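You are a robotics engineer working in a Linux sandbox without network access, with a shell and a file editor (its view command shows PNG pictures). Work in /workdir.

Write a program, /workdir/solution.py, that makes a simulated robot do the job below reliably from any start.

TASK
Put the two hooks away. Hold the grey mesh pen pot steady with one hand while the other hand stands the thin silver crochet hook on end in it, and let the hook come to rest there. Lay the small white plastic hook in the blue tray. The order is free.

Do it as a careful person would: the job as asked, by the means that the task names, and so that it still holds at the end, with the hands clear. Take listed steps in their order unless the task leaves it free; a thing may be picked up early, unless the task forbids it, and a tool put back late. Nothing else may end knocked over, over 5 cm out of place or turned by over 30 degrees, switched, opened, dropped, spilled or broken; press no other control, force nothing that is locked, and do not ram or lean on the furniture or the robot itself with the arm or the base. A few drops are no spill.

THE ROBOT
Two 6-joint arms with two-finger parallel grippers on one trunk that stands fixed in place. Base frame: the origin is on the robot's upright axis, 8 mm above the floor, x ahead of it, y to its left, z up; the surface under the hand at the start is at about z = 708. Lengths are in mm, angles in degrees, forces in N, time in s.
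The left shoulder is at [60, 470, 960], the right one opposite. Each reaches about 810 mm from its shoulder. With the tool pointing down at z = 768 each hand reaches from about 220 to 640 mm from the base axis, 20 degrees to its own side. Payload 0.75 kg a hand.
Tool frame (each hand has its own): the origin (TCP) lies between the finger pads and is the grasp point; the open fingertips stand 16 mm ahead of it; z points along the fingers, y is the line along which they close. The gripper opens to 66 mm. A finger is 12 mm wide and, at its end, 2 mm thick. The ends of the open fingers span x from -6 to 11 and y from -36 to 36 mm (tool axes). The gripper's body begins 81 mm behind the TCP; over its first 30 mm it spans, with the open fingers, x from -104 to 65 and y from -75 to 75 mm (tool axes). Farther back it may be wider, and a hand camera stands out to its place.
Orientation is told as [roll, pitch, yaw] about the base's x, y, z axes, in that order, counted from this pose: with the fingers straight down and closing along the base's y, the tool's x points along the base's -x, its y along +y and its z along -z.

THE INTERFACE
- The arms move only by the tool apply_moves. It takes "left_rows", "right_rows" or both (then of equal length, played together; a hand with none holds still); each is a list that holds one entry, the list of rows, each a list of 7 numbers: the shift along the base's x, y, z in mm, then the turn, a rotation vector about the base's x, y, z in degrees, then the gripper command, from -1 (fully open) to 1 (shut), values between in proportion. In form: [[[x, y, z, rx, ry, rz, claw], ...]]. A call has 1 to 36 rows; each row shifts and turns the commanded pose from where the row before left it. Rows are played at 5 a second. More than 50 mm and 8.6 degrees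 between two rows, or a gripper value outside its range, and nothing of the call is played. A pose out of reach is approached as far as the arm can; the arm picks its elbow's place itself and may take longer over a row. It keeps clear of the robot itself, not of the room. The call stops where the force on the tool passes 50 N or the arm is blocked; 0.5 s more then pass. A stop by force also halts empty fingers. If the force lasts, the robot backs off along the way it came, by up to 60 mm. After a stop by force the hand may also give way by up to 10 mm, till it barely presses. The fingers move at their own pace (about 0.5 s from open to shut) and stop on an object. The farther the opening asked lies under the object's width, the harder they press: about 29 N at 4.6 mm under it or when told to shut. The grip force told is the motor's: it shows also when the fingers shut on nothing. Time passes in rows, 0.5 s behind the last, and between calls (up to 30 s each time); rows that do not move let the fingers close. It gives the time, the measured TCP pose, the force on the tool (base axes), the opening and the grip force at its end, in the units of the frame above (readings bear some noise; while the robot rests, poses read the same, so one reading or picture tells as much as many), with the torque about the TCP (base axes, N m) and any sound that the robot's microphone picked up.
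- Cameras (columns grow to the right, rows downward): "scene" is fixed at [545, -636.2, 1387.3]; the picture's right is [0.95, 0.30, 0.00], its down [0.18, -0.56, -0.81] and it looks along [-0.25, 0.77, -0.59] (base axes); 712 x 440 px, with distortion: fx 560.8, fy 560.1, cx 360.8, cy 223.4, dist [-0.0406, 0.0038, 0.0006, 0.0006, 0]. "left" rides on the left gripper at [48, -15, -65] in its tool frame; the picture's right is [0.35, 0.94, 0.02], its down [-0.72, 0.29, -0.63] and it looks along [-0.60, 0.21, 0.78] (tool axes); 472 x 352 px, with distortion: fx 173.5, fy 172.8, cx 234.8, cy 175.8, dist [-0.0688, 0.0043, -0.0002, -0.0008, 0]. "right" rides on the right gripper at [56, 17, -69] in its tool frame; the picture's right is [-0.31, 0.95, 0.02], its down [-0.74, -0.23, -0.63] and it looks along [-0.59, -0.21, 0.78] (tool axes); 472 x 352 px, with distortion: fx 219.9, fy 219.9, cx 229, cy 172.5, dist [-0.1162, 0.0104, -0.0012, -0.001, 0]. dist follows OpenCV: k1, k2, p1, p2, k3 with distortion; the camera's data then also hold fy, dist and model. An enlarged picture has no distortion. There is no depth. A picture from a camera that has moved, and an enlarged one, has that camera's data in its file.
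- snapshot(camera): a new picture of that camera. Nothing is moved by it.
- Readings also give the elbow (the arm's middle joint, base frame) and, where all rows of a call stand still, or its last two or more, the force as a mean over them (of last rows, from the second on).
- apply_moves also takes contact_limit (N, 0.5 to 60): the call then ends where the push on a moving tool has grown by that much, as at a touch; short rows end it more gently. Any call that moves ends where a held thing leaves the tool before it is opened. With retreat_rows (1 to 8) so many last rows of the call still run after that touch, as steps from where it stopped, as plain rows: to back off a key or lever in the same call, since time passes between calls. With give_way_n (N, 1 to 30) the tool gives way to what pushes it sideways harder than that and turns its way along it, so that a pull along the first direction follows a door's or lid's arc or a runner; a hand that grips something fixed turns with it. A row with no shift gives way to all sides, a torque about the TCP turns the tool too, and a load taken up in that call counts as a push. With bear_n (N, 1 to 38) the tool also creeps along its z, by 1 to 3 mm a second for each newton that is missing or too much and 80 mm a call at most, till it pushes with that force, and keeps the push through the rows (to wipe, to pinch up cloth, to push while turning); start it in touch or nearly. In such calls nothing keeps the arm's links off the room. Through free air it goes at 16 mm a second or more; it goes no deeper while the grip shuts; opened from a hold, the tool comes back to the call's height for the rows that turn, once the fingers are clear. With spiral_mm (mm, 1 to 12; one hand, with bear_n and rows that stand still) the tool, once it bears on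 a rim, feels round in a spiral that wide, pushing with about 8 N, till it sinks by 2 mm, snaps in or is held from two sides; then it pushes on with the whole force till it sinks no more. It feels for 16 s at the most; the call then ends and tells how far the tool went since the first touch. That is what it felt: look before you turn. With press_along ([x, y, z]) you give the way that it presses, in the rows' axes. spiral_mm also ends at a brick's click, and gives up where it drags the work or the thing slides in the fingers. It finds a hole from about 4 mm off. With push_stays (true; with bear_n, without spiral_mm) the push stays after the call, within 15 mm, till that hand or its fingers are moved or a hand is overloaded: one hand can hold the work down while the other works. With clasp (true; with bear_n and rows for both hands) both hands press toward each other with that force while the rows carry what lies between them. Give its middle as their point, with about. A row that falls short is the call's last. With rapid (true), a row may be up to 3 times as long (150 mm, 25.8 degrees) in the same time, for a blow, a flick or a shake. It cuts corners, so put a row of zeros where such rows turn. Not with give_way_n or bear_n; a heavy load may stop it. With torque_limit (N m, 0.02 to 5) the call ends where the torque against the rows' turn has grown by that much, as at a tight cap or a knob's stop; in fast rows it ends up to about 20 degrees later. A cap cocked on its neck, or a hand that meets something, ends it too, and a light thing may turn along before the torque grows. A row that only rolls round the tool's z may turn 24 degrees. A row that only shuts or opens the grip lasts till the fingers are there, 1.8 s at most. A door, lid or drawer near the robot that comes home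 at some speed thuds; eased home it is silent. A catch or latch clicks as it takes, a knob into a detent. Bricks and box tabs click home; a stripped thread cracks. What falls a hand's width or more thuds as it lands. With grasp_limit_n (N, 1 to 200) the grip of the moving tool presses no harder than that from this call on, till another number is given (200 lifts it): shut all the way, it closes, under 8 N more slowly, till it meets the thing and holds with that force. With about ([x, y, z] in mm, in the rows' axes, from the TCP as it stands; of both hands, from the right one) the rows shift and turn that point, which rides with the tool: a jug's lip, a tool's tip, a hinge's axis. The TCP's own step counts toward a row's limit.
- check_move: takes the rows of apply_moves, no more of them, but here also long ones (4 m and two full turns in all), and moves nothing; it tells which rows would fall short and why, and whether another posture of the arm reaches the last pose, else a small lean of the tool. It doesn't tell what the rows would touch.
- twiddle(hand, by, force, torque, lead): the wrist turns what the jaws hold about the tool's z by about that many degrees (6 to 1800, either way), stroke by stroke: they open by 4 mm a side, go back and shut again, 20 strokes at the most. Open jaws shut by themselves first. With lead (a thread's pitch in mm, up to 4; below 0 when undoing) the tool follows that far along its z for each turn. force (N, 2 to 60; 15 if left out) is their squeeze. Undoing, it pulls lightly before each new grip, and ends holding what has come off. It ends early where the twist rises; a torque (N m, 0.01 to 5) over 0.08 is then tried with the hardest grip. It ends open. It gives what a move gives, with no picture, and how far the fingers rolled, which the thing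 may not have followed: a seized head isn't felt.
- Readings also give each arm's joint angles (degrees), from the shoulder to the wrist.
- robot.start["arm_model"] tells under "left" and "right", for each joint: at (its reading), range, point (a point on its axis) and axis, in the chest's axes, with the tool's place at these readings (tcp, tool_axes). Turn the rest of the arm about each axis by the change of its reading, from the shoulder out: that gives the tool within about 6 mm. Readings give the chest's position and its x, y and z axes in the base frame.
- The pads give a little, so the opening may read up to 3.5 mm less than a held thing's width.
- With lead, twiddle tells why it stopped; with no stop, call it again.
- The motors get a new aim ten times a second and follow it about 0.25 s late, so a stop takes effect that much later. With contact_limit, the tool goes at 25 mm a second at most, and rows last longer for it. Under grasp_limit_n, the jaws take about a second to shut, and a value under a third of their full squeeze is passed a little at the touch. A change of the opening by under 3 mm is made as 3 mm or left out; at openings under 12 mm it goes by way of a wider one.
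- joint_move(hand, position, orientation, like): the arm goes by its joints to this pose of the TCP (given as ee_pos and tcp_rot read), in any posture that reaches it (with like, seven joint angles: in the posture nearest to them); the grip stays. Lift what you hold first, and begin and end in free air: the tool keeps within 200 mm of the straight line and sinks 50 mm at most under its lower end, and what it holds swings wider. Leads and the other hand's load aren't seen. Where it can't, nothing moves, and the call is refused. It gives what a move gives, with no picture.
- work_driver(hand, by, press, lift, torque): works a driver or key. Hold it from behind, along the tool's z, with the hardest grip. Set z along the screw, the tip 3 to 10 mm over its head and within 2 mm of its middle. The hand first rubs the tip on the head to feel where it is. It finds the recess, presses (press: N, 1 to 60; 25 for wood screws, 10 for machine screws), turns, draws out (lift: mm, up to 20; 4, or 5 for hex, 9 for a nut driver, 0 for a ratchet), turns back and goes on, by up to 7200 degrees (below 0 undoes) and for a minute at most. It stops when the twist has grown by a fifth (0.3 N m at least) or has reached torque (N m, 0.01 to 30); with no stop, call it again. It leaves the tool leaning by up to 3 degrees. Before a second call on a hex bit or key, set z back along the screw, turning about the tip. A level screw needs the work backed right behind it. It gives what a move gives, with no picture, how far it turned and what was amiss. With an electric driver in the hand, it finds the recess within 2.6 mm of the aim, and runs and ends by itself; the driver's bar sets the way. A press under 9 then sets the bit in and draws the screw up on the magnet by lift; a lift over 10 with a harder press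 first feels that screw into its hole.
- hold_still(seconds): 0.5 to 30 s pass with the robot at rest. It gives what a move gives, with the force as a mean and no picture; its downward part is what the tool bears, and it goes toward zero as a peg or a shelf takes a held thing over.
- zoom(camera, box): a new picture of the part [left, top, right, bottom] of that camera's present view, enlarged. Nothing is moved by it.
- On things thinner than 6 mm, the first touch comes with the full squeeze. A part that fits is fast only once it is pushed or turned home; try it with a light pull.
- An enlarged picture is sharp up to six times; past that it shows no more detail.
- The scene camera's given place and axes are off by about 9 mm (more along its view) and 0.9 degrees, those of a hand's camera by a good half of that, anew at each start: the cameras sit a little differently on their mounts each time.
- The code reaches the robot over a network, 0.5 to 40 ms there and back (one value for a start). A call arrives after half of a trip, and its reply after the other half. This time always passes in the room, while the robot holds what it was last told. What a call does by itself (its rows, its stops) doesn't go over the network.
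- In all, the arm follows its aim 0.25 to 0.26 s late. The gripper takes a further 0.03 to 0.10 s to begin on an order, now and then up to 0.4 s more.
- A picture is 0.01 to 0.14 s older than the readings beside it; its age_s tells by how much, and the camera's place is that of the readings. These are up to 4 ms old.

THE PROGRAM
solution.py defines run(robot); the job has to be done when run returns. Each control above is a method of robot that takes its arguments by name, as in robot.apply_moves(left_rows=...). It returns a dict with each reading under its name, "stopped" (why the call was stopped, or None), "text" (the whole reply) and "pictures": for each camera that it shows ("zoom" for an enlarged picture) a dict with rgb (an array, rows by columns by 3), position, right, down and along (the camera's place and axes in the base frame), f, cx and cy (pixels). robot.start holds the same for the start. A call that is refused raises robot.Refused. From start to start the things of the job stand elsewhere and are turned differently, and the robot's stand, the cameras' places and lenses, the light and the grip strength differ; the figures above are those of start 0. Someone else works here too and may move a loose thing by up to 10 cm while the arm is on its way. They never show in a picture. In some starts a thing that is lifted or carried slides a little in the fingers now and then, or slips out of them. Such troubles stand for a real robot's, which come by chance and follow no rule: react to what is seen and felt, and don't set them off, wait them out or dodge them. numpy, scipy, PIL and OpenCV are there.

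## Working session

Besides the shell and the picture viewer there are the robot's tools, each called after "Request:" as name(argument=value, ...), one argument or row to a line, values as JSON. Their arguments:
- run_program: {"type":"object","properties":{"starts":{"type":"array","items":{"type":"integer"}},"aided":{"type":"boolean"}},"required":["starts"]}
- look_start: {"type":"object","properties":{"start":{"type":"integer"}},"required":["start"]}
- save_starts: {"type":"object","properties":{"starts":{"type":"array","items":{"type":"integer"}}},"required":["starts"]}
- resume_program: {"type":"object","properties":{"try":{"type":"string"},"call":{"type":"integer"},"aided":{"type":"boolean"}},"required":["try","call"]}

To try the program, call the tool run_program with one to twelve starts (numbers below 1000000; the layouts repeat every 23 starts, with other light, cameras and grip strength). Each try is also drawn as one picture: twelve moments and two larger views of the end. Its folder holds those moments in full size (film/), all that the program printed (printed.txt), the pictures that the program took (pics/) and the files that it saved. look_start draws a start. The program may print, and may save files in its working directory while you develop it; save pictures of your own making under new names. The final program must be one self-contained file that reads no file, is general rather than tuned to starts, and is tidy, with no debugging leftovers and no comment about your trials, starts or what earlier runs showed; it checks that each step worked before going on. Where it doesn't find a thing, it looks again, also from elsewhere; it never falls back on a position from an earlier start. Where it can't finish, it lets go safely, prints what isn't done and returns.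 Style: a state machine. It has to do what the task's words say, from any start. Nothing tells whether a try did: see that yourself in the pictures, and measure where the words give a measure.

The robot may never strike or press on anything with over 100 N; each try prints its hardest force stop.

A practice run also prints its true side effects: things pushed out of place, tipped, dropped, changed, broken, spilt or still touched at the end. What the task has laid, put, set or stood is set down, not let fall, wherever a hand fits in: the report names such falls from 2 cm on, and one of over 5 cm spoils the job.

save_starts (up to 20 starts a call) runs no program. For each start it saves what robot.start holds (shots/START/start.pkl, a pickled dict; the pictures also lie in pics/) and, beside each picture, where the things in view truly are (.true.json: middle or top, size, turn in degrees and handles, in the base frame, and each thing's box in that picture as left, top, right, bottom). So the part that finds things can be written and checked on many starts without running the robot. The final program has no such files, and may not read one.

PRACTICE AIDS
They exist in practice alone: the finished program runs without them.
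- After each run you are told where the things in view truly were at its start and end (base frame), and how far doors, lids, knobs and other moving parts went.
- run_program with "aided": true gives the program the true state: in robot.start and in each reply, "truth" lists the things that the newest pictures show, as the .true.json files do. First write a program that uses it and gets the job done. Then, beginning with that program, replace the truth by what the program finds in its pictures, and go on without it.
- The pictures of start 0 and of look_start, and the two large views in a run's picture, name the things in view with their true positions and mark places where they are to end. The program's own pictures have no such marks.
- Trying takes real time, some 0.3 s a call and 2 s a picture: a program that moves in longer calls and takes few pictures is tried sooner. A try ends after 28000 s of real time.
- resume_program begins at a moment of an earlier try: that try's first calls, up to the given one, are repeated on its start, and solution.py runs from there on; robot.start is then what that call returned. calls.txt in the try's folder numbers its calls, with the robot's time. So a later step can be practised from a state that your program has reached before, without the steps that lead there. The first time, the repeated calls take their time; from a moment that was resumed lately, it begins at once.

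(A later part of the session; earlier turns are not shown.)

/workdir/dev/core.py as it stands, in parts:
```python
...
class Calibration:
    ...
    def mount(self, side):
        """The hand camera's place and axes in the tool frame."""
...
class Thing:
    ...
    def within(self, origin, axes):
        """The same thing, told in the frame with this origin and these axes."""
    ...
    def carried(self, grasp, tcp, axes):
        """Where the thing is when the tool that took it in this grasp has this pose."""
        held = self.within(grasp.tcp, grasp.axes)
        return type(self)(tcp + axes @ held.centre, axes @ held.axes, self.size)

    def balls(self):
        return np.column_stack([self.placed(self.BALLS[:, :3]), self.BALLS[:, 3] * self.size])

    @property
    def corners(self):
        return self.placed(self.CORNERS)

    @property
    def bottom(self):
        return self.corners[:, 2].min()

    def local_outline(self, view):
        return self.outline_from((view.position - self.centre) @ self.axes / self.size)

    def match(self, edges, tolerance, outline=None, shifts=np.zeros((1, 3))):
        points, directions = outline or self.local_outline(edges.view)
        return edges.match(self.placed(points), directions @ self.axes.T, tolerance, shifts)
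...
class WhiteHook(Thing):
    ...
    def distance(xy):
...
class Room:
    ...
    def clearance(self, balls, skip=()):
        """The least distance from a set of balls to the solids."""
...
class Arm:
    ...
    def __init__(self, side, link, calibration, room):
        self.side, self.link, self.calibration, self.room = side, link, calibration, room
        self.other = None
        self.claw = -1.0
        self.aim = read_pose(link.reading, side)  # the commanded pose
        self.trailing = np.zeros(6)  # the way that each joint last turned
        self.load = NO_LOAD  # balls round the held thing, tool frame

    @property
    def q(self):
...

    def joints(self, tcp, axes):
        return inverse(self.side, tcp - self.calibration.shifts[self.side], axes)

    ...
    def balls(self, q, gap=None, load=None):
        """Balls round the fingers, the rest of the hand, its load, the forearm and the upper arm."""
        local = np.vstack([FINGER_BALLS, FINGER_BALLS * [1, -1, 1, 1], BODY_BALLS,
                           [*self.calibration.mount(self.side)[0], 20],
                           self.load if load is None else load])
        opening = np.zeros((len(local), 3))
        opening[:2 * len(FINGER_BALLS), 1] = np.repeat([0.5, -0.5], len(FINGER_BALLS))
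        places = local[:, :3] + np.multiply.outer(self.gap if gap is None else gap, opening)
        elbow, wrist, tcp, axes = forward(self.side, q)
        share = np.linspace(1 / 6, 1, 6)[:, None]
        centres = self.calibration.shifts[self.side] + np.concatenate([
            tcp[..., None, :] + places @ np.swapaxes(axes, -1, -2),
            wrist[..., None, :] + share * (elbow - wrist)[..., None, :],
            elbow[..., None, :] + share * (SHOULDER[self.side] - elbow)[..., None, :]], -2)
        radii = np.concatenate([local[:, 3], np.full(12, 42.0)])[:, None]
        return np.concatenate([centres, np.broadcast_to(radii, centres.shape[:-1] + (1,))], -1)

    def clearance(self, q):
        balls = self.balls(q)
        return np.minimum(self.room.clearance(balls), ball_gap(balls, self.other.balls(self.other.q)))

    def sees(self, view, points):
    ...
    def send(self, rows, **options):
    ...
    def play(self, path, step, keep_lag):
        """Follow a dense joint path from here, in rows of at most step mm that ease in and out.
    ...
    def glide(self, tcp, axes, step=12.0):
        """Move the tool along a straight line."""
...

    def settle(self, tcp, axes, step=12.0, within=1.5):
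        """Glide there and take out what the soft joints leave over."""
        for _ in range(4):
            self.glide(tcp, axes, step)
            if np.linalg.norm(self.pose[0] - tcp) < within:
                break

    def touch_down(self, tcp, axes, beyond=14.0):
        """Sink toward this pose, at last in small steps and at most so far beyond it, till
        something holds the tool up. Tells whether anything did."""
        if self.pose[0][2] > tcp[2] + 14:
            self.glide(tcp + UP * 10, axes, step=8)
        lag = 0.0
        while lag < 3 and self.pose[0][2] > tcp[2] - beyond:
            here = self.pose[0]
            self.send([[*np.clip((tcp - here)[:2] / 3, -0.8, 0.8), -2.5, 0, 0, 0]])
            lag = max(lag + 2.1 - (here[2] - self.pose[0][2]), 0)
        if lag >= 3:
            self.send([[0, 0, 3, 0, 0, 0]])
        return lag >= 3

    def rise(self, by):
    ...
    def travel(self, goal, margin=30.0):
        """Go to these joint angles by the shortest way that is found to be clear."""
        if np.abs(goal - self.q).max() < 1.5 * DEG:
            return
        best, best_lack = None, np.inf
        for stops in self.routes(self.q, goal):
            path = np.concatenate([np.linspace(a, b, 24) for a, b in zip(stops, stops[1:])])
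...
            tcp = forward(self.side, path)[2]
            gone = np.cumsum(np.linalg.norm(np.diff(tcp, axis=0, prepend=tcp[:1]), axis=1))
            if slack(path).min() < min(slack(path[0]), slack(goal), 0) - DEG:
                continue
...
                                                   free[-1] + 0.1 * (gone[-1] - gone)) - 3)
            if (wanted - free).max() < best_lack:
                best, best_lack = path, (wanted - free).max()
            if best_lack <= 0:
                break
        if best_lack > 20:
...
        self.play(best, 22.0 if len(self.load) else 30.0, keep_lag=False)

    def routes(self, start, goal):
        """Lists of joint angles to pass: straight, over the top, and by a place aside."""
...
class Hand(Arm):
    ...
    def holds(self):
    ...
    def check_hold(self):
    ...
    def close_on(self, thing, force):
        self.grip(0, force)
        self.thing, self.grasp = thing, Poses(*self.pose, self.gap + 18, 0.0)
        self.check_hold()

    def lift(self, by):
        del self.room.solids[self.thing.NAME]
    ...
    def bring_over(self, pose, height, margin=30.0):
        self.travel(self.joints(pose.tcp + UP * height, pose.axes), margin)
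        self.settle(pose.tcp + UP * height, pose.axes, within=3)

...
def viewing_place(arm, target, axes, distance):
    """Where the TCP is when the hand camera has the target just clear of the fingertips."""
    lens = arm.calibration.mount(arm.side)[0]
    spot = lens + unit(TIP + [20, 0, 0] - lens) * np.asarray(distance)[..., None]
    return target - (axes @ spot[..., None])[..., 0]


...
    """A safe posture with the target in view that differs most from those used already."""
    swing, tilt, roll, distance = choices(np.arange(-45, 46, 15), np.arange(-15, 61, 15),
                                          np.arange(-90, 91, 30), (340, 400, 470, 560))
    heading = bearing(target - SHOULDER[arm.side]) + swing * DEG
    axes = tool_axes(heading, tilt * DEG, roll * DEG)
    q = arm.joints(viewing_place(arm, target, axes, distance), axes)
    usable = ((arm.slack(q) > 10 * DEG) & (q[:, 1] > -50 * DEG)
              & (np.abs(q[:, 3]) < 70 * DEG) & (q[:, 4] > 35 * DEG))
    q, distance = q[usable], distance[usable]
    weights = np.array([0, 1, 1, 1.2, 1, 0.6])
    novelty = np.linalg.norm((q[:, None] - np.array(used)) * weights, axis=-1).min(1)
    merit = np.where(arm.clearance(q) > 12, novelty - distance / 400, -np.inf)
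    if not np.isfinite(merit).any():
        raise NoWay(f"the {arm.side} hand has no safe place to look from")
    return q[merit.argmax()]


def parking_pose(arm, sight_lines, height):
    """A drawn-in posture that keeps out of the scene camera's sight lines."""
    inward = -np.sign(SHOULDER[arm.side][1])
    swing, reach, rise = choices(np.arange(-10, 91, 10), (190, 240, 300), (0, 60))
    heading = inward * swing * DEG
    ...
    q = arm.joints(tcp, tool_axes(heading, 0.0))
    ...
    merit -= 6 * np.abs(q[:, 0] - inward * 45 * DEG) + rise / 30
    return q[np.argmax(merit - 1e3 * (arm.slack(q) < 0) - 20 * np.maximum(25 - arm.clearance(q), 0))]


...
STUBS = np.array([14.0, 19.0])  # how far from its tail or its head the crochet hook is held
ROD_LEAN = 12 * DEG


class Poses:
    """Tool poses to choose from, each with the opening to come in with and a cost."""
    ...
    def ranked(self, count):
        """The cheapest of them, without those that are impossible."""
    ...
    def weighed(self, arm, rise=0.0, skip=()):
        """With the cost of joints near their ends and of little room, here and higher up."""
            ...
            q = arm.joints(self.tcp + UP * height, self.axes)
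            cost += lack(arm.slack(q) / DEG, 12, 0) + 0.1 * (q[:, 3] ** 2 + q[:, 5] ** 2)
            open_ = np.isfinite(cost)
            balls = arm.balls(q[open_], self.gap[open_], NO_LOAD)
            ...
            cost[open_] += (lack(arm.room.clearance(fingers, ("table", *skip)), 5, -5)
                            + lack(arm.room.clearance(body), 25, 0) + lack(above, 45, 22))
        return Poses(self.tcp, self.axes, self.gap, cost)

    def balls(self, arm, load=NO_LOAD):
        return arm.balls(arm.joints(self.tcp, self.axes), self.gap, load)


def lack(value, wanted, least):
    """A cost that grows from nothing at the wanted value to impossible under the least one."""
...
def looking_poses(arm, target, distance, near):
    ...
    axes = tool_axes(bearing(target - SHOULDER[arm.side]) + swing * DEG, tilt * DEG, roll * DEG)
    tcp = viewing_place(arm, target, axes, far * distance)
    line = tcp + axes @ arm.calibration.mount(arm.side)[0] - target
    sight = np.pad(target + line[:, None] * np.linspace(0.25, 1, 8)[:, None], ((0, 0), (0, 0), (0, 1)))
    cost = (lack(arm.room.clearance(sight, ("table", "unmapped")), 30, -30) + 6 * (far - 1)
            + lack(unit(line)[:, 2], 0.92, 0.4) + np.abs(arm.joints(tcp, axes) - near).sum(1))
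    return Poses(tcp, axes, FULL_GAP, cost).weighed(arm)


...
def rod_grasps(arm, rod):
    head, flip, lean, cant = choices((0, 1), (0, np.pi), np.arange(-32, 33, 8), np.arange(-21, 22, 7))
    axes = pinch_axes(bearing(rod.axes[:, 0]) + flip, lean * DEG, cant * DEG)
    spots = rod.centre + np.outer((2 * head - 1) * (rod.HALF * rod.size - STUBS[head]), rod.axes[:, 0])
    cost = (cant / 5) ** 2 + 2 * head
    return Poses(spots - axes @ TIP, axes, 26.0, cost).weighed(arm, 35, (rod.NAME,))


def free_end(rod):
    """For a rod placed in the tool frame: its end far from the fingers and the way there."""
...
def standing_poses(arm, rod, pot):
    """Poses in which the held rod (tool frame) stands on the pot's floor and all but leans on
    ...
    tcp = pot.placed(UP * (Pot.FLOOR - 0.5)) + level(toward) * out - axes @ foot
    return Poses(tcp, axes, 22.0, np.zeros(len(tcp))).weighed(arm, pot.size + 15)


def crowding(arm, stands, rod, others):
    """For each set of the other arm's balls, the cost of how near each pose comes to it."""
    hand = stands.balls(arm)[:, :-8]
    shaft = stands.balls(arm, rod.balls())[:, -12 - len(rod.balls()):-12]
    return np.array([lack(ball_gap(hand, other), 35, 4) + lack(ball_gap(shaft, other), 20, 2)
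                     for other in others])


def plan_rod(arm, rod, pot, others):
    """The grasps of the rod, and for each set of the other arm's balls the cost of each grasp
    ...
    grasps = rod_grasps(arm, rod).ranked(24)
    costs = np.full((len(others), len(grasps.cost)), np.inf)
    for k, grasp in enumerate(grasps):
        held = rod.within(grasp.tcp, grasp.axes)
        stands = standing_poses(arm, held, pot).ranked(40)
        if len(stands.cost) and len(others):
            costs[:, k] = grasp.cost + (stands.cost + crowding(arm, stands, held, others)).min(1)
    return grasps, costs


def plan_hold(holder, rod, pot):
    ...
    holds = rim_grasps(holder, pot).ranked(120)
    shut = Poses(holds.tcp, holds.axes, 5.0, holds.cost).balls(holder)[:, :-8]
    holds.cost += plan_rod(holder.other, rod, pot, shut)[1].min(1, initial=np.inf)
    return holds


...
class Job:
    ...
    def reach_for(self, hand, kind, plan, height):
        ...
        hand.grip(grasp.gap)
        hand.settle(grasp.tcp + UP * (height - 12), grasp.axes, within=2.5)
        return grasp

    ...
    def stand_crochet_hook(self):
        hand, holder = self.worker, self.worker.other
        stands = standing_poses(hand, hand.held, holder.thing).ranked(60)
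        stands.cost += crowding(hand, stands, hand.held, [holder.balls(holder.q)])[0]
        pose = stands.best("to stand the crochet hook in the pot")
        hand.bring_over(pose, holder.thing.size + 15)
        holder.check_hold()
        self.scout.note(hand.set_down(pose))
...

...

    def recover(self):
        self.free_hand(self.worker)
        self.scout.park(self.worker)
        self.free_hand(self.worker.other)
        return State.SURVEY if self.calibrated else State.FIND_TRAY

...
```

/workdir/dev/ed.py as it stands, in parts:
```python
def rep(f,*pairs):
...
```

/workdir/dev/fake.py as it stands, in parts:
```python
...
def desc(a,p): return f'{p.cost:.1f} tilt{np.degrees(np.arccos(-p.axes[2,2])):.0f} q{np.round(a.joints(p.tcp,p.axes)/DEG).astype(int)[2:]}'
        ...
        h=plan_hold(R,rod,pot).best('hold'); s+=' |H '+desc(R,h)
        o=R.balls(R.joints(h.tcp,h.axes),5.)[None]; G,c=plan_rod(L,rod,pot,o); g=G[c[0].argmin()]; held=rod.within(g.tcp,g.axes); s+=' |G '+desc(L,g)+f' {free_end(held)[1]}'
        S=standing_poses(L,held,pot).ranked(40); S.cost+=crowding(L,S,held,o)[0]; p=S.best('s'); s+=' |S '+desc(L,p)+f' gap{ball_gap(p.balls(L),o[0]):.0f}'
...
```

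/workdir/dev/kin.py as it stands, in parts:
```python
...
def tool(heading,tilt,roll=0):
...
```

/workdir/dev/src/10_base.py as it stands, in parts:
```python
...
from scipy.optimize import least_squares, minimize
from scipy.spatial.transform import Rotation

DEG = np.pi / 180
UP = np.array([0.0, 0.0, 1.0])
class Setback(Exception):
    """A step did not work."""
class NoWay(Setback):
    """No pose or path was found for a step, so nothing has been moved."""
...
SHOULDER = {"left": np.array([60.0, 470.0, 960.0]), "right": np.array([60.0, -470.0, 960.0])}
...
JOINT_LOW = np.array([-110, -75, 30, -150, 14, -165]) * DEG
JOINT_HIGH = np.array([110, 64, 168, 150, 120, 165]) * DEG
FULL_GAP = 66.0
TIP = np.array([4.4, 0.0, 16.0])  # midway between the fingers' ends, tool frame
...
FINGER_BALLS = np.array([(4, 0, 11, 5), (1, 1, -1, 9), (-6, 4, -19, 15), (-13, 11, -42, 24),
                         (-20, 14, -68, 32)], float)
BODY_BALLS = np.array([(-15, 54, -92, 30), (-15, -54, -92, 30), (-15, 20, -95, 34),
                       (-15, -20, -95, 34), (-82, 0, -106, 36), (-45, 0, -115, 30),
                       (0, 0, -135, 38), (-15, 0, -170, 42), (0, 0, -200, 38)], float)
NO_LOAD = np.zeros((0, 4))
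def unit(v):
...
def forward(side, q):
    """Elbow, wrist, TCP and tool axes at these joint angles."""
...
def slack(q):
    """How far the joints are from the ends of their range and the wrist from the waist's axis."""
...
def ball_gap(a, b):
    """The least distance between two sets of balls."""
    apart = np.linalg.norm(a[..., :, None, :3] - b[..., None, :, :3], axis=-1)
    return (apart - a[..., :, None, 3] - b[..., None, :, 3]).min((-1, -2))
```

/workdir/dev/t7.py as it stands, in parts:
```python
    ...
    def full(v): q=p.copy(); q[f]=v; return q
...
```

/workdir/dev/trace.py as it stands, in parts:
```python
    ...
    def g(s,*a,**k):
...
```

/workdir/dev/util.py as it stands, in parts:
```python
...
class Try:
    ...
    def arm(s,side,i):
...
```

View /workdir/tmp/a.png

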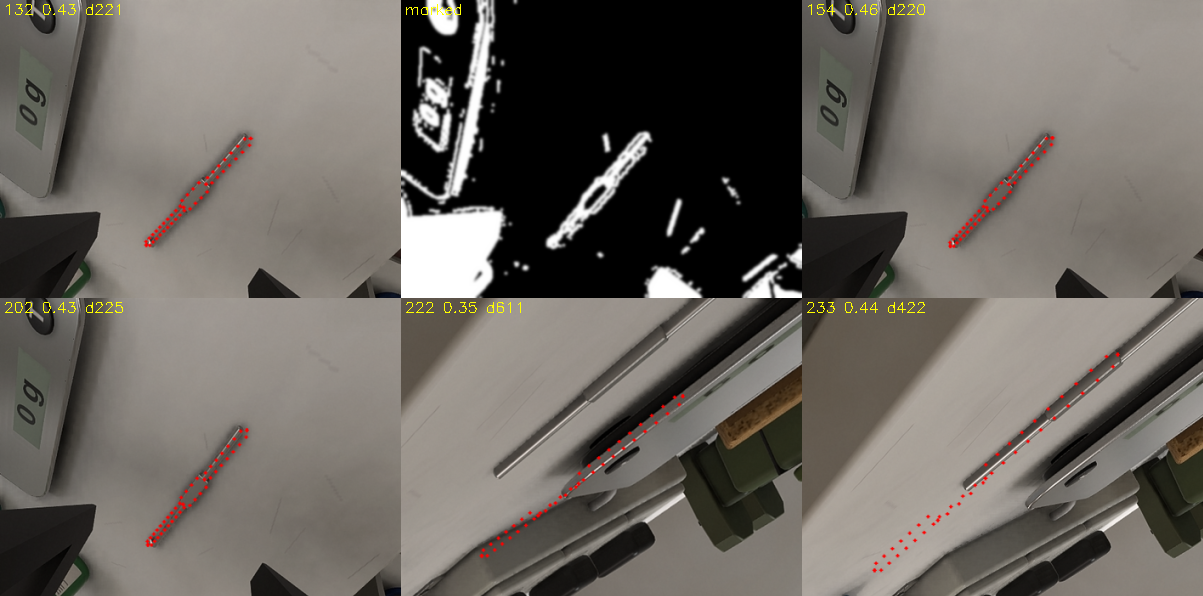

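```bash
cd /workdir/dev && python3 - <<'EOF'
from ed import rep
rep('src/10_base.py','[110, 64, 168, 150, 120, 165]','[110, 66, 168, 150, 120, 165]')
rep('src/60_arm.py',
'np.full(12, 42.0)','np.repeat([55.0, 42.0], 6)',
'''        self.load = NO_LOAD  # balls round the held thing, tool frame
''','''        self.load = NO_LOAD  # balls round the held thing, tool frame
        self.failures = []  # postures in which something went wrong
''',
'''    def joints(self, tcp, axes):''','''    @property
    def push(self):
        """The upward force on the tool."""
        return float(self.link.reading[self.side + "_force"][2])

    def joints(self, tcp, axes):''',
'''            if np.linalg.norm(self.pose[0] - tcp) < within:
                break
''','''            if np.linalg.norm(self.pose[0] - tcp) < within:
                return
        if np.linalg.norm(self.pose[0] - tcp) > 8:
            raise Setback(f"the {self.side} hand did not get to its place")
''','step=12.0, within=1.5','step=12.0, within=2.5',
'''    def touch_down(self, tcp, axes, beyond=14.0):
        """Sink toward this pose, at last in small steps and at most so far beyond it, till
        something holds the tool up. Tells whether anything did."""
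        if self.pose[0][2] > tcp[2] + 14:
            self.glide(tcp + UP * 10, axes, step=8)
        lag = 0.0
        while lag < 3 and self.pose[0][2] > tcp[2] - beyond:
            here = self.pose[0]
            self.send([[*np.clip((tcp - here)[:2] / 3, -0.8, 0.8), -2.5, 0, 0, 0]])
            lag = max(lag + 2.1 - (here[2] - self.pose[0][2]), 0)
        if lag >= 3:
            self.send([[0, 0, 3, 0, 0, 0]])
        return lag >= 3
''','''    def touch_down(self, tcp, axes):
        """Sink toward this pose, at last in small steps, till something holds the tool up.
        Tells whether that happened about there."""
        if self.pose[0][2] > tcp[2] + 16:
            self.glide(tcp + UP * 12, axes, step=8)
        lag, least_push = 0.0, self.push
        while self.pose[0][2] > tcp[2] - 16:
            here = self.pose[0]
            self.send([[*np.clip((tcp - here)[:2] / 3, -0.8, 0.8), -2.5, 0, 0, 0]])
            lag = max(lag + 2.1 - (here[2] - self.pose[0][2]), 0)
            least_push = self.push if lag == 0 else least_push
            if lag > 3 or (lag > 1.5 and self.push > least_push + 12):
                return np.linalg.norm(self.pose[0] - tcp) < 20
        return False
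''',
'''        best, best_lack = None, np.inf
        for stops in self.routes(self.q, goal):
            path = np.concatenate([np.linspace(a, b, 24) for a, b in zip(stops, stops[1:])])
            free = self.clearance(path)
            tcp = forward(self.side, path)[2]
            gone = np.cumsum(np.linalg.norm(np.diff(tcp, axis=0, prepend=tcp[:1]), axis=1))
            if slack(path).min() < min(slack(path[0]), slack(goal), 0) - DEG:
                continue
            wanted = np.minimum(margin, np.minimum(free[0] + 0.1 * gone,
                                                   free[-1] + 0.1 * (gone[-1] - gone)) - 3)
            if (wanted - free).max() < best_lack:
                best, best_lack = path, (wanted - free).max()
            if best_lack <= 0:
                break
        if best_lack > 20:
            raise NoWay(f"no clear way was found for the {self.side} arm")
        self.play(best, 22.0 if len(self.load) else 30.0, keep_lag=False)
''','''        best, least = None, 1.0
        for stops in self.routes(self.q, goal):
            path = np.concatenate([np.linspace(a, b, 40) for a, b in zip(stops, stops[1:])])
            tightness = self.tightness(path, margin)
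            if tightness < least:
                best, least = path, tightness
            if least <= 0:
                break
        if best is None:
            raise NoWay(f"no clear way was found for the {self.side} arm")
        self.play(best, 22.0 if len(self.load) else 30.0, keep_lag=False)

    def tightness(self, path, margin):
        """0 for a joint path that keeps the margin, as far as its ends allow; 1 for one that
        keeps half of it."""
        if slack(path).min() < min(slack(path[[0, -1]]).min(), 0) - DEG:
            return np.inf
        tcp = forward(self.side, path)[2]
        gone = np.cumsum(np.linalg.norm(np.diff(tcp, axis=0, prepend=tcp[:1]), axis=1))
        free = self.clearances(path)
        at_goal = np.maximum(free[:, -1:], [[-np.inf], [12]])
        wanted = np.minimum(free[:, :1] + 0.1 * gone, at_goal + 0.1 * (gone[-1] - gone))
        wanted = np.minimum(wanted - 3, [[margin], [30]])
        return ((wanted - free) / (np.maximum(wanted, 0) / 2 + 3)).max()
''',
'''    def clearance(self, q):
        balls = self.balls(q)
        return np.minimum(self.room.clearance(balls), ball_gap(balls, self.other.balls(self.other.q)))
''','''    def clearances(self, q):
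        """The distances to the room's solids and to the other arm."""
        balls = self.balls(q)
        return np.stack([self.room.clearance(balls), ball_gap(balls, self.other.balls(self.other.q))])
''',
'self.settle(pose.tcp + UP * height, pose.axes, within=3)','self.settle(pose.tcp + UP * height, pose.axes, within=3.5)',
'''        self.check_hold()
        thing = self.thing.carried''','''        self.check_hold()
        self.send([[0, 0, 5, 0, 0, 0]])
        thing = self.thing.carried''')
rep('src/70_eyes.py','arm.clearance(q) > 12','arm.clearances(q).min(0) > 15','25 - arm.clearance(q)','25 - arm.clearances(q).min(0)',
'''def overlooking_pose(arm, target, used):
    """A safe posture with the target in view that differs most from those used already."""''',
'''def overlooking_pose(arm, target, used, steepness):
    """A safe posture that has the target in view from at least so steep an angle, and differs
    most from those used already."""''',
'''    q = arm.joints(viewing_place(arm, target, axes, distance), axes)
    usable = ((arm.slack(q) > 10 * DEG) & (q[:, 1] > -50 * DEG)
''','''    tcp, line = viewing_place(arm, target, axes, distance)
    q = arm.joints(tcp, axes)
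    usable = ((arm.slack(q) > 10 * DEG) & (unit(line)[:, 2] > np.sin(steepness)) & (q[:, 1] > -50 * DEG)
''',
'''    """Where the TCP is when the hand camera has the target just clear of the fingertips."""
    lens = arm.calibration.mount(arm.side)[0]
    spot = lens + unit(TIP + [20, 0, 0] - lens) * np.asarray(distance)[..., None]
    return target - (axes @ spot[..., None])[..., 0]
''','''    """Where the TCP is when the hand camera has the target just clear of the fingertips, and
    the line from the target to the camera."""
    lens = arm.calibration.mount(arm.side)[0]
    line = axes @ unit(lens - TIP - [20, 0, 0]) * distance[:, None]
    return target + line - axes @ lens, line
''')
rep('src/80_plans.py',
'ROD_LEAN = 12 * DEG\n','ROD_LEAN = 12 * DEG\nOVER_RIM = 24.0  # how high the crochet hook passes over the pot\n',
'''            cost += lack(arm.slack(q) / DEG, 12, 0) + 0.1 * (q[:, 3] ** 2 + q[:, 5] ** 2)
''','''            cost += lack(arm.slack(q) / DEG, 10, 0) + 0.1 * (q[:, 3] ** 2 + q[:, 5] ** 2)
            cost += sum(2 * np.exp(-8 * ((q - failed) ** 2).sum(1)) for failed in arm.failures)
''','lack(above, 45, 22)','lack(above, 35, 15)',
'''    def balls(self, arm, load=NO_LOAD):
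        return arm.balls(arm.joints(self.tcp, self.axes), self.gap, load)
''','''    def crowding(self, arm, others, rise=0.0, load=NO_LOAD):
        """For each set of the other arm's balls: the cost of how near the arm and its load come
        to it in each pose and on the way down to it."""
        heights = np.linspace(0, rise, int(rise / 35) + 1)[:, None, None]
        balls = arm.balls(arm.joints(self.tcp + UP * heights, self.axes), self.gap, load)
        own, carried = np.split(balls, [balls.shape[2] - len(load)], axis=2)
        return np.array([lack(ball_gap(own, other).min(0), 35, 8)
                         + lack(ball_gap(carried, other).min(0), 22, 4)
                         for other in others]).reshape(len(others), len(self.cost))
''',
'''    tcp = viewing_place(arm, target, axes, far * distance)
    line = tcp + axes @ arm.calibration.mount(arm.side)[0] - target
''','''    tcp, line = viewing_place(arm, target, axes, far * distance)
''',
'''    return Poses(tcp, axes, FULL_GAP, cost).weighed(arm)
''','''    looks = Poses(tcp, axes, FULL_GAP, cost).weighed(arm)
    looks.cost += 2 * looks.crowding(arm, [arm.other.balls(arm.other.q)])[0]
    return looks
''',
'np.arange(-32, 33, 8), np.arange(-21, 22, 7))','np.arange(-36, 37, 6), np.arange(-12, 13, 4))','(cant / 5) ** 2 + 2 * head','(cant / 3) ** 2 + 2 * head',
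'axes, 26.0, cost','axes, 24.0, cost',
'weighed(arm, pot.size + 15)','weighed(arm, pot.size + OVER_RIM)',
'''def crowding(arm, stands, rod, others):
    """For each set of the other arm's balls, the cost of how near each pose comes to it."""
    hand = stands.balls(arm)[:, :-8]
    shaft = stands.balls(arm, rod.balls())[:, -12 - len(rod.balls()):-12]
    return np.array([lack(ball_gap(hand, other), 35, 4) + lack(ball_gap(shaft, other), 20, 2)
                     for other in others])


''','',
'''    costs = np.full((len(others), len(grasps.cost)), np.inf)
    for k, grasp in enumerate(grasps):
        held = rod.within(grasp.tcp, grasp.axes)
        stands = standing_poses(arm, held, pot).ranked(40)
        if len(stands.cost) and len(others):
            costs[:, k] = grasp.cost + (stands.cost + crowding(arm, stands, held, others)).min(1)
    return grasps, costs
''','''    costs = grasps.cost + grasps.crowding(arm, others, 35)
    for k, grasp in enumerate(grasps):
        held = rod.within(grasp.tcp, grasp.axes)
        stands = standing_poses(arm, held, pot).ranked(48)
        crowding = stands.crowding(arm, others, pot.size + OVER_RIM, held.balls())
        costs[:, k] += (stands.cost + crowding).min(1, initial=np.inf)
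    return grasps, costs
''',
'''    shut = Poses(holds.tcp, holds.axes, 5.0, holds.cost).balls(holder)[:, :-8]
''','''    shut = holder.balls(holder.joints(holds.tcp, holds.axes), 5.0)
''')
rep('src/10_base.py','''    apart = np.linalg.norm(a[..., :, None, :3] - b[..., None, :, :3], axis=-1)
    return (apart - a[..., :, None, 3] - b[..., None, :, 3]).min((-1, -2))
''','''    apart = cdist(b[:, :3], a[..., :3].reshape(-1, 3)) - b[:, 3:]
    return (apart.min(0).reshape(a.shape[:-1]) - a[..., 3]).min(-1, initial=1000.0)
''','"""The least distance between two sets of balls."""','"""The least distance from each set of balls in a to the set b."""',
'from scipy.spatial.transform','from scipy.spatial.distance import cdist\nfrom scipy.spatial.transform')
rep('src/60_arm.py','''        """Balls round the fingers, the rest of the hand, its load, the forearm and the upper arm."""
        local = np.vstack([FINGER_BALLS, FINGER_BALLS * [1, -1, 1, 1], BODY_BALLS,
                           [*self.calibration.mount(self.side)[0], 20],
                           self.load if load is None else load])
''','''        """Balls round the fingers, the rest of the hand, the forearm, the upper arm and the load."""
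        load = self.load if load is None else load
        local = np.vstack([FINGER_BALLS, FINGER_BALLS * [1, -1, 1, 1], BODY_BALLS,
                           [*self.calibration.mount(self.side)[0], 20]])
''','''            elbow[..., None, :] + share * (SHOULDER[self.side] - elbow)[..., None, :]], -2)
        radii = np.concatenate([local[:, 3], np.repeat([55.0, 42.0], 6)])[:, None]''',
'''            elbow[..., None, :] + share * (SHOULDER[self.side] - elbow)[..., None, :],
            tcp[..., None, :] + load[:, :3] @ np.swapaxes(axes, -1, -2)], -2)
        radii = np.concatenate([local[:, 3], np.repeat([55.0, 42.0], 6), load[:, 3]])[:, None]''')
rep('src/90_job.py','''        stands = standing_poses(hand, hand.held, holder.thing).ranked(60)
        stands.cost += crowding(hand, stands, hand.held, [holder.balls(holder.q)])[0]
        pose = stands.best("to stand the crochet hook in the pot")
        hand.bring_over(pose, holder.thing.size + 15)
''','''        height = holder.thing.size + OVER_RIM
        stands = standing_poses(hand, hand.held, holder.thing)
        stands.cost += stands.crowding(hand, [holder.balls(holder.q)], height, hand.load)[0]
        pose = stands.best("to stand the crochet hook in the pot")
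        hand.bring_over(pose, height)
''','''    def recover(self):
''','''    def recover(self):
        for hand in self.hands:
            hand.failures.append(hand.q)
''')
s=open('src/90_job.py').read().replace(', within=2.5',''); open('src/90_job.py','w').write(s)
rep('fake.py','''S=standing_poses(L,held,pot).ranked(40); S.cost+=crowding(L,S,held,o)[0]; p=S.best('s'); s+=' |S '+desc(L,p)+f' gap{ball_gap(p.balls(L),o[0]):.0f}\'''',
'''S=standing_poses(L,held,pot); S.cost+=S.crowding(L,o,pot.size+24,held.balls())[0]; p=S.best('s'); s+=' |S '+desc(L,p)+f' gap{ball_gap(L.balls(L.joints(p.tcp+UP*np.array([0,60,124])[:,None],p.axes),22.),o[0]).round()}\'''',
"f' {free_end(held)[1]}'","f' c{np.degrees(np.arcsin(g.axes[2,1])):.0f}'")
EOF
python3 build.py; python3 lint.py core.py; par(){ (OMP_NUM_THREADS=1 python3 $1 0 $2 > ../tmp/o0 2>&1 & OMP_NUM_THREADS=1 python3 $1 1 $2 > ../tmp/o1 2>&1; wait; sort -n ../tmp/o0 ../tmp/o1 | sed 's/  */ /g'); }; par fake.py
```

```text
undefined {'place_for_pot'}
unused ['plan_pot_move', '__getitem__']
unused attrs []
unknown self attrs set()
long [489, 805, 1213] lines 1813
0 W 1.1 gap24 |H 14.2 tilt30 q[88 27 72 48] |G 13.0 tilt31 q[ 55 35 48 -92] c-8 |S 1.0 tilt71 q[ 100 -104 58 -33] gap[42. 30. 51.] 2s
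1 W 0.5 gap24 |H 3.9 tilt30 q[71 29 84 67] |G 0.0 tilt12 q[148 -7 24 20] c0 |S 3.4 tilt81 q[ 70 -120 34 -62] gap[40. 31. 58.] 1s
2 W 1.0 gap24 |H 1.9 tilt30 q[50 29 90 78] |G 0.8 tilt24 q[114 -31 52 113] c0 |S 0.7 tilt72 q[60 79 68 63] gap[42. 37. 60.] 1s
3 W 1.5 gap24 |H 1.5 tilt30 q[77 23 93 47] |G 0.2 tilt24 q[129 30 51 54] c0 |S 1.1 tilt72 q[ 66 -79 67 118] gap[34. 38. 64.] 2s
4 W 1.7 gap23 |H 7.1 tilt30 q[ 66 -33 55 -100] |G 4.8 tilt30 q[ 149 -130 25 -11] c0 |S 1.6 tilt72 q[ 85 -82 72 130] gap[42. 36. 57.] 1s
5 W 0.5 gap24 |H 1.4 tilt30 q[ 81 -31 72 -71] |G 0.1 tilt24 q[114 19 61 32] c0 |S 0.9 tilt72 q[ 55 -75 80 99] gap[38. 42. 64.] 2s
6 W 0.4 gap24 |H 1.8 tilt30 q[52 28 96 67] |G 0.7 tilt24 q[ 149 41 37 -107] c0 |S 0.7 tilt72 q[ 66 -77 76 -59] gap[46. 30. 58.] 2s
7 W 1.1 gap24 |H 1.7 tilt30 q[46 30 86 88] |G 0.1 tilt18 q[44 9 96 30] c0 |S 1.0 tilt79 q[ 61 96 49 -102] gap[42. 34. 56.] 2s
8 W 1.0 gap23 |H 2.2 tilt30 q[ 90 -40 43 -89] |G 0.1 tilt24 q[139 -43 32 -22] c0 |S 1.5 tilt73 q[ 87 -99 60 128] gap[37. 39. 54.] 2s
9 W 1.2 gap24 |H 9.1 tilt30 q[ 108 -35 40 -108] |G 6.3 tilt13 q[ 144 -16 22 -156] c4 |S 2.0 tilt88 q[ 71 -124 49 131] gap[39. 32. 60.] 1s
10 W 1.0 gap24 |H 1.9 tilt30 q[67 28 86 64] |G 0.0 tilt18 q[122 -4 25 9] c0 |S 1.6 tilt71 q[74 94 43 79] gap[33. 35. 43.] 1s
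11 W 1.6 gap24 |H 4.8 tilt30 q[ 49 -27 64 -118] |G 0.0 tilt18 q[111 -6 27 15] c0 |S 3.9 tilt67 q[ 53 -73 67 -89] gap[23. 22. 52.] 1s
12 W 1.9 gap24 |H 2.2 tilt30 q[105 39 52 71] |G 0.3 tilt24 q[147 -61 28 -28] c0 |S 1.5 tilt78 q[ 93 -92 73 139] gap[47. 34. 58.] 2s
13 W 1.0 gap24 |H 2.2 tilt30 q[ 61 -30 71 -101] |G 0.4 tilt6 q[129 -9 43 -77] c0 |S 1.1 tilt85 q[ 62 -96 68 105] gap[40. 39. 53.] 1s
14 W 1.5 gap24 |H 2.4 tilt30 q[ 52 26 65 120] |G 0.5 tilt18 q[138 20 22 -42] c0 |S 0.9 tilt72 q[82 89 58 48] gap[37. 31. 51.] 2s
15 W 0.9 gap24 |H 3.4 tilt30 q[ 58 -31 61 -101] |G 1.3 tilt24 q[ 140 55 30 -141] c0 |S 1.4 tilt65 q[105 -97 53 -55] gap[34. 26. 52.] 1s
16 W 2.6 gap24 |H 3.9 tilt30 q[ 49 -30 83 -73] |G 2.0 tilt18 q[121 14 46 22] c0 |S 1.4 tilt78 q[ 77 -79 85 121] gap[44. 43. 66.] 1s
17 W 0.6 gap24 |H 1.9 tilt30 q[ 45 -29 91 -78] |G 0.6 tilt18 q[145 29 22 -63] c0 |S 0.8 tilt72 q[ 73 -73 84 -74] gap[38. 36. 60.] 1s
18 W 0.5 gap23 |H 12.4 tilt10 q[ 77 -11 63 -85] |G 5.1 tilt30 q[ 146 101 26 -159] c0 |S 6.9 tilt63 q[ 90 -66 75 -59] gap[26. 20. 17.] 1s
19 W 1.3 gap24 |H 5.1 tilt20 q[113 -28 43 -93] |G 2.2 tilt24 q[122 34 43 42] c0 |S 2.3 tilt73 q[ 97 -113 52 132] gap[38. 29. 45.] 2s
20 W 1.1 gap24 |H 2.1 tilt30 q[ 97 -35 48 -100] |G 0.0 tilt24 q[93 10 74 19] c0 |S 1.3 tilt71 q[ 89 -103 45 114] gap[33. 39. 62.] 3s
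21 W 0.6 gap24 |H 1.9 tilt30 q[ 96 -34 61 -86] |G 0.3 tilt24 q[102 27 61 58] c0 |S 1.1 tilt73 q[ 81 -92 54 108] gap[34. 38. 66.] 3s
22 W 1.0 gap24 no pose was found hold 0s
```

```bash
cd /workdir/dev && wc -l src/*.py && cat src/00*.py src/10_base.py src/20_view.py
```

```text
  143 src/10_base.py
   77 src/20_view.py
   65 src/25_edges.py
  213 src/30_tray.py
  216 src/40_things.py
  103 src/50_room.py
  274 src/60_arm.py
  124 src/70_eyes.py
  175 src/80_plans.py
  174 src/85_scout.py
  249 src/90_job.py
 1813 total
"""Put the two hooks away.

The left hand lays the white hook in the blue tray. Then the right hand holds the pen pot
by its rim while the left hand stands the crochet hook in it.

Lengths are in mm and angles in radians; places are given in the base frame.
"""
import contextlib
import copy
import enum
import itertools

import cv2
import numpy as np
from scipy import ndimage
from scipy.optimize import least_squares, minimize
from scipy.spatial.distance import cdist
from scipy.spatial.transform import Rotation

DEG = np.pi / 180
UP = np.array([0.0, 0.0, 1.0])


class Setback(Exception):
    """A step did not work."""


class NoWay(Setback):
    """No pose or path was found for a step, so nothing has been moved."""


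# --------------------------------------------------------------------------------------
# Geometry and kinematics
# --------------------------------------------------------------------------------------

SHOULDER = {"left": np.array([60.0, 470.0, 960.0]), "right": np.array([60.0, -470.0, 960.0])}
UPPER_ARM, FOREARM, HAND, ELBOW_SET = 305.9, 300.0, 199.7, 11.25 * DEG
JOINT_LOW = np.array([-110, -75, 30, -150, 14, -165]) * DEG
JOINT_HIGH = np.array([110, 66, 168, 150, 120, 165]) * DEG
FULL_GAP = 66.0
TIP = np.array([4.4, 0.0, 16.0])  # midway between the fingers' ends, tool frame

# Balls (x, y, z, radius; tool frame) that cover one finger and the gripper's body.
FINGER_BALLS = np.array([(4, 0, 11, 5), (1, 1, -1, 9), (-6, 4, -19, 15), (-13, 11, -42, 24),
                         (-20, 14, -68, 32)], float)
BODY_BALLS = np.array([(-15, 54, -92, 30), (-15, -54, -92, 30), (-15, 20, -95, 34),
                       (-15, -20, -95, 34), (-82, 0, -106, 36), (-45, 0, -115, 30),
                       (0, 0, -135, 38), (-15, 0, -170, 42), (0, 0, -200, 38)], float)
NO_LOAD = np.zeros((0, 4))


def unit(v):
    return v / np.maximum(np.linalg.norm(v, axis=-1, keepdims=True), 1e-9)


def bearing(v):
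    """The angle of a vector about the upright."""
    return np.arctan2(v[..., 1], v[..., 0])


def level(angle):
    """The level unit vector with this bearing."""
    return np.stack([np.cos(angle), np.sin(angle), np.zeros_like(angle)], -1)


def turn(axis, angle):
    """Rotation matrices about "x", "y" or "z"."""
    k = "xyz".index(axis)
    i, j = (k + 1) % 3, (k + 2) % 3
    m = np.zeros(np.shape(angle) + (3, 3))
    m[..., k, k] = 1
    m[..., i, i] = m[..., j, j] = np.cos(angle)
    m[..., j, i] = np.sin(angle)
    m[..., i, j] = -np.sin(angle)
    return m


def rotation(vector):
    return Rotation.from_rotvec(vector).as_matrix()


def tool_axes(heading, tilt, roll=0.0):
    """Tool axes whose fingers lean by tilt from straight down toward heading."""
    return turn("z", heading) @ turn("y", np.pi - np.asarray(tilt)) @ turn("z", roll)


def choices(*values):
    """Every combination of the given values, as one flat array for each of them."""
    return [a.ravel() for a in np.meshgrid(*values, indexing="ij")]


def cube(centre, half):
    return centre + np.column_stack(choices((-1, 1), (-1, 1), (-1, 1))) * half


def places_round(centre, reach, step=3.0):
    """A level grid of places within reach of the centre."""
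    offsets = np.column_stack(choices(*[np.arange(-reach, reach + 1, step)] * 2, [0.0]))
    return centre + offsets[np.linalg.norm(offsets, axis=1) <= reach]


def forward(side, q):
    """Elbow, wrist, TCP and tool axes at these joint angles."""
    waist = turn("z", q[..., 0])
    elbow = SHOULDER[side] + (waist @ turn("y", q[..., 1] + ELBOW_SET))[..., 2] * UPPER_ARM
    fore = waist @ turn("y", q[..., 1] + q[..., 2])
    wrist = elbow + fore[..., 2] * FOREARM
    axes = fore @ turn("z", q[..., 3]) @ turn("y", q[..., 4]) @ turn("z", q[..., 5])
    return elbow, wrist, wrist + axes[..., 2] * HAND, axes


def inverse(side, tcp, axes):
    """Joint angles for a tool pose; see slack for whether the arm can take them."""
    wrist = tcp - axes[..., 2] * HAND - SHOULDER[side]
    cosine = ((wrist ** 2).sum(-1) - UPPER_ARM ** 2 - FOREARM ** 2) / (2 * UPPER_ARM * FOREARM)
    bend = np.arccos(np.clip(cosine, -1, 1))
    rise = (np.arctan2(np.hypot(wrist[..., 0], wrist[..., 1]), wrist[..., 2])
            - np.arctan2(FOREARM * np.sin(bend), UPPER_ARM + FOREARM * np.cos(bend)))
    rest = np.swapaxes(turn("z", bearing(wrist)) @ turn("y", rise + bend), -1, -2) @ axes
    return np.stack([bearing(wrist), rise - ELBOW_SET, bend + ELBOW_SET,
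                     np.arctan2(rest[..., 1, 2], rest[..., 0, 2]),
                     np.arccos(np.clip(rest[..., 2, 2], -1, 1)),
                     np.arctan2(rest[..., 2, 1], -rest[..., 2, 0])], -1)


def slack(q):
    """How far the joints are from the ends of their range and the wrist from the waist's axis."""
    out = UPPER_ARM * np.sin(q[..., 1] + ELBOW_SET) + FOREARM * np.sin(q[..., 1] + q[..., 2])
    return np.minimum(np.minimum(q - JOINT_LOW, JOINT_HIGH - q).min(-1), (out - 110) / FOREARM)


def steps_between(tcp, axes):
    """Shifts and turns (degrees) from each of these poses to the next."""
    turns = Rotation.from_matrix(axes[1:] @ np.swapaxes(axes[:-1], -1, -2))
    return np.hstack([np.diff(tcp, axis=0), turns.as_rotvec(degrees=True)])


def ball_gap(a, b):
    """The least distance from each set of balls in a to the set b."""
    apart = cdist(b[:, :3], a[..., :3].reshape(-1, 3)) - b[:, 3:]
    return (apart.min(0).reshape(a.shape[:-1]) - a[..., 3]).min(-1, initial=1000.0)


# --------------------------------------------------------------------------------------
# Pictures
# --------------------------------------------------------------------------------------

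TRAY_HUES = (186, 216)


def sample(image, uv, outside=0):
    """The image's values at these pixel places."""
    flat = np.asarray(uv, np.float32).reshape(-1, 2)
    grid = np.resize(flat, (len(flat) // 1024 + 1, 1024, 2))
    values = cv2.remap(image, np.clip(grid, -9, 30000), None, cv2.INTER_LINEAR, borderValue=outside)
    return values.reshape(-1, *image.shape[2:])[:len(flat)].reshape(uv.shape[:-1] + image.shape[2:])


def blur(image, sigma):
    return cv2.GaussianBlur(image, (0, 0), sigma)


class View:
    """A picture without distortion, with the place of its camera."""

    def __init__(self, camera, picture):
        self.camera = camera
        self.rgb = np.asarray(picture["rgb"], np.float32)
        self.size = np.array(self.rgb.shape[1::-1])
        self.f = float(picture["f"])
        self.centre = np.array([picture["cx"], picture["cy"]], float)
        if picture.get("dist") is not None:
            ideal = np.array([[self.f, 0, self.centre[0]], [0, self.f, self.centre[1]], [0, 0, 1]])
            self.rgb = cv2.undistort(self.rgb, *lens_of(picture), None, ideal)
        self.position = np.array(picture["position"], float)
        self.axes = np.column_stack([picture["right"], picture["down"], picture["along"]])
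        self.as_told = self.position, self.axes

    def project(self, points, shifts=None):
        """Pixel places of these points; with shifts, one set of them for each shift."""
        local = (points - self.position) @ self.axes
        if shifts is not None:
            local = local.astype(np.float32) + (shifts @ self.axes).astype(np.float32)[:, None]
        scale = self.f / np.maximum(local[..., 2], 1.0)
        return np.stack([local[..., k] * scale + float(self.centre[k]) for k in (0, 1)], -1)

    def rays(self, uv):
        return ((uv - self.centre) / self.f) @ self.axes[:, :2].T + self.axes[:, 2]

    def at_height(self, uv, z):
        rays = self.rays(uv)
        return self.position + rays * (z - self.position[2]) / np.minimum(rays[..., 2:], -1e-3)

    def pixels_per_mm(self, point):
        return self.f / max((point - self.position) @ self.axes[:, 2], 1.0)

    def shows(self, uv, border=2):
        return ((uv >= border) & (uv <= self.size - 1 - border)).all(-1)

    def colours(self):
        """Hue (degrees), saturation and value, with the white table as the reference."""
        pixels = self.rgb.reshape(-1, 3)[::7]
        low, high = pixels.min(1), pixels.max(1)
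        pale = (low > 0.65 * high) & (high < 250) & (low > 0.5 * np.percentile(low, 95))
        white = np.median(pixels[pale], 0) if pale.sum() > 50 else np.full(3, 200.0)
        return cv2.cvtColor((blur(self.rgb, 0.8) / white).astype(np.float32), cv2.COLOR_RGB2HSV)


def lens_of(picture):
    matrix = np.array([[picture["f"], 0, picture["cx"]],
                       [0, picture.get("fy", picture["f"]), picture["cy"]], [0, 0, 1]], float)
    return matrix, np.array(picture.get("dist", np.zeros(5)), float)


def tinted(colours, low, high):
    """Where the hue lies between low and high."""
    hue, saturation, value = np.moveaxis(colours, -1, 0)
    return (hue > low) & (hue < high) & (saturation > 0.24) & (value > 0.2)

cat: 'src/00*.py': No such file or directory
```

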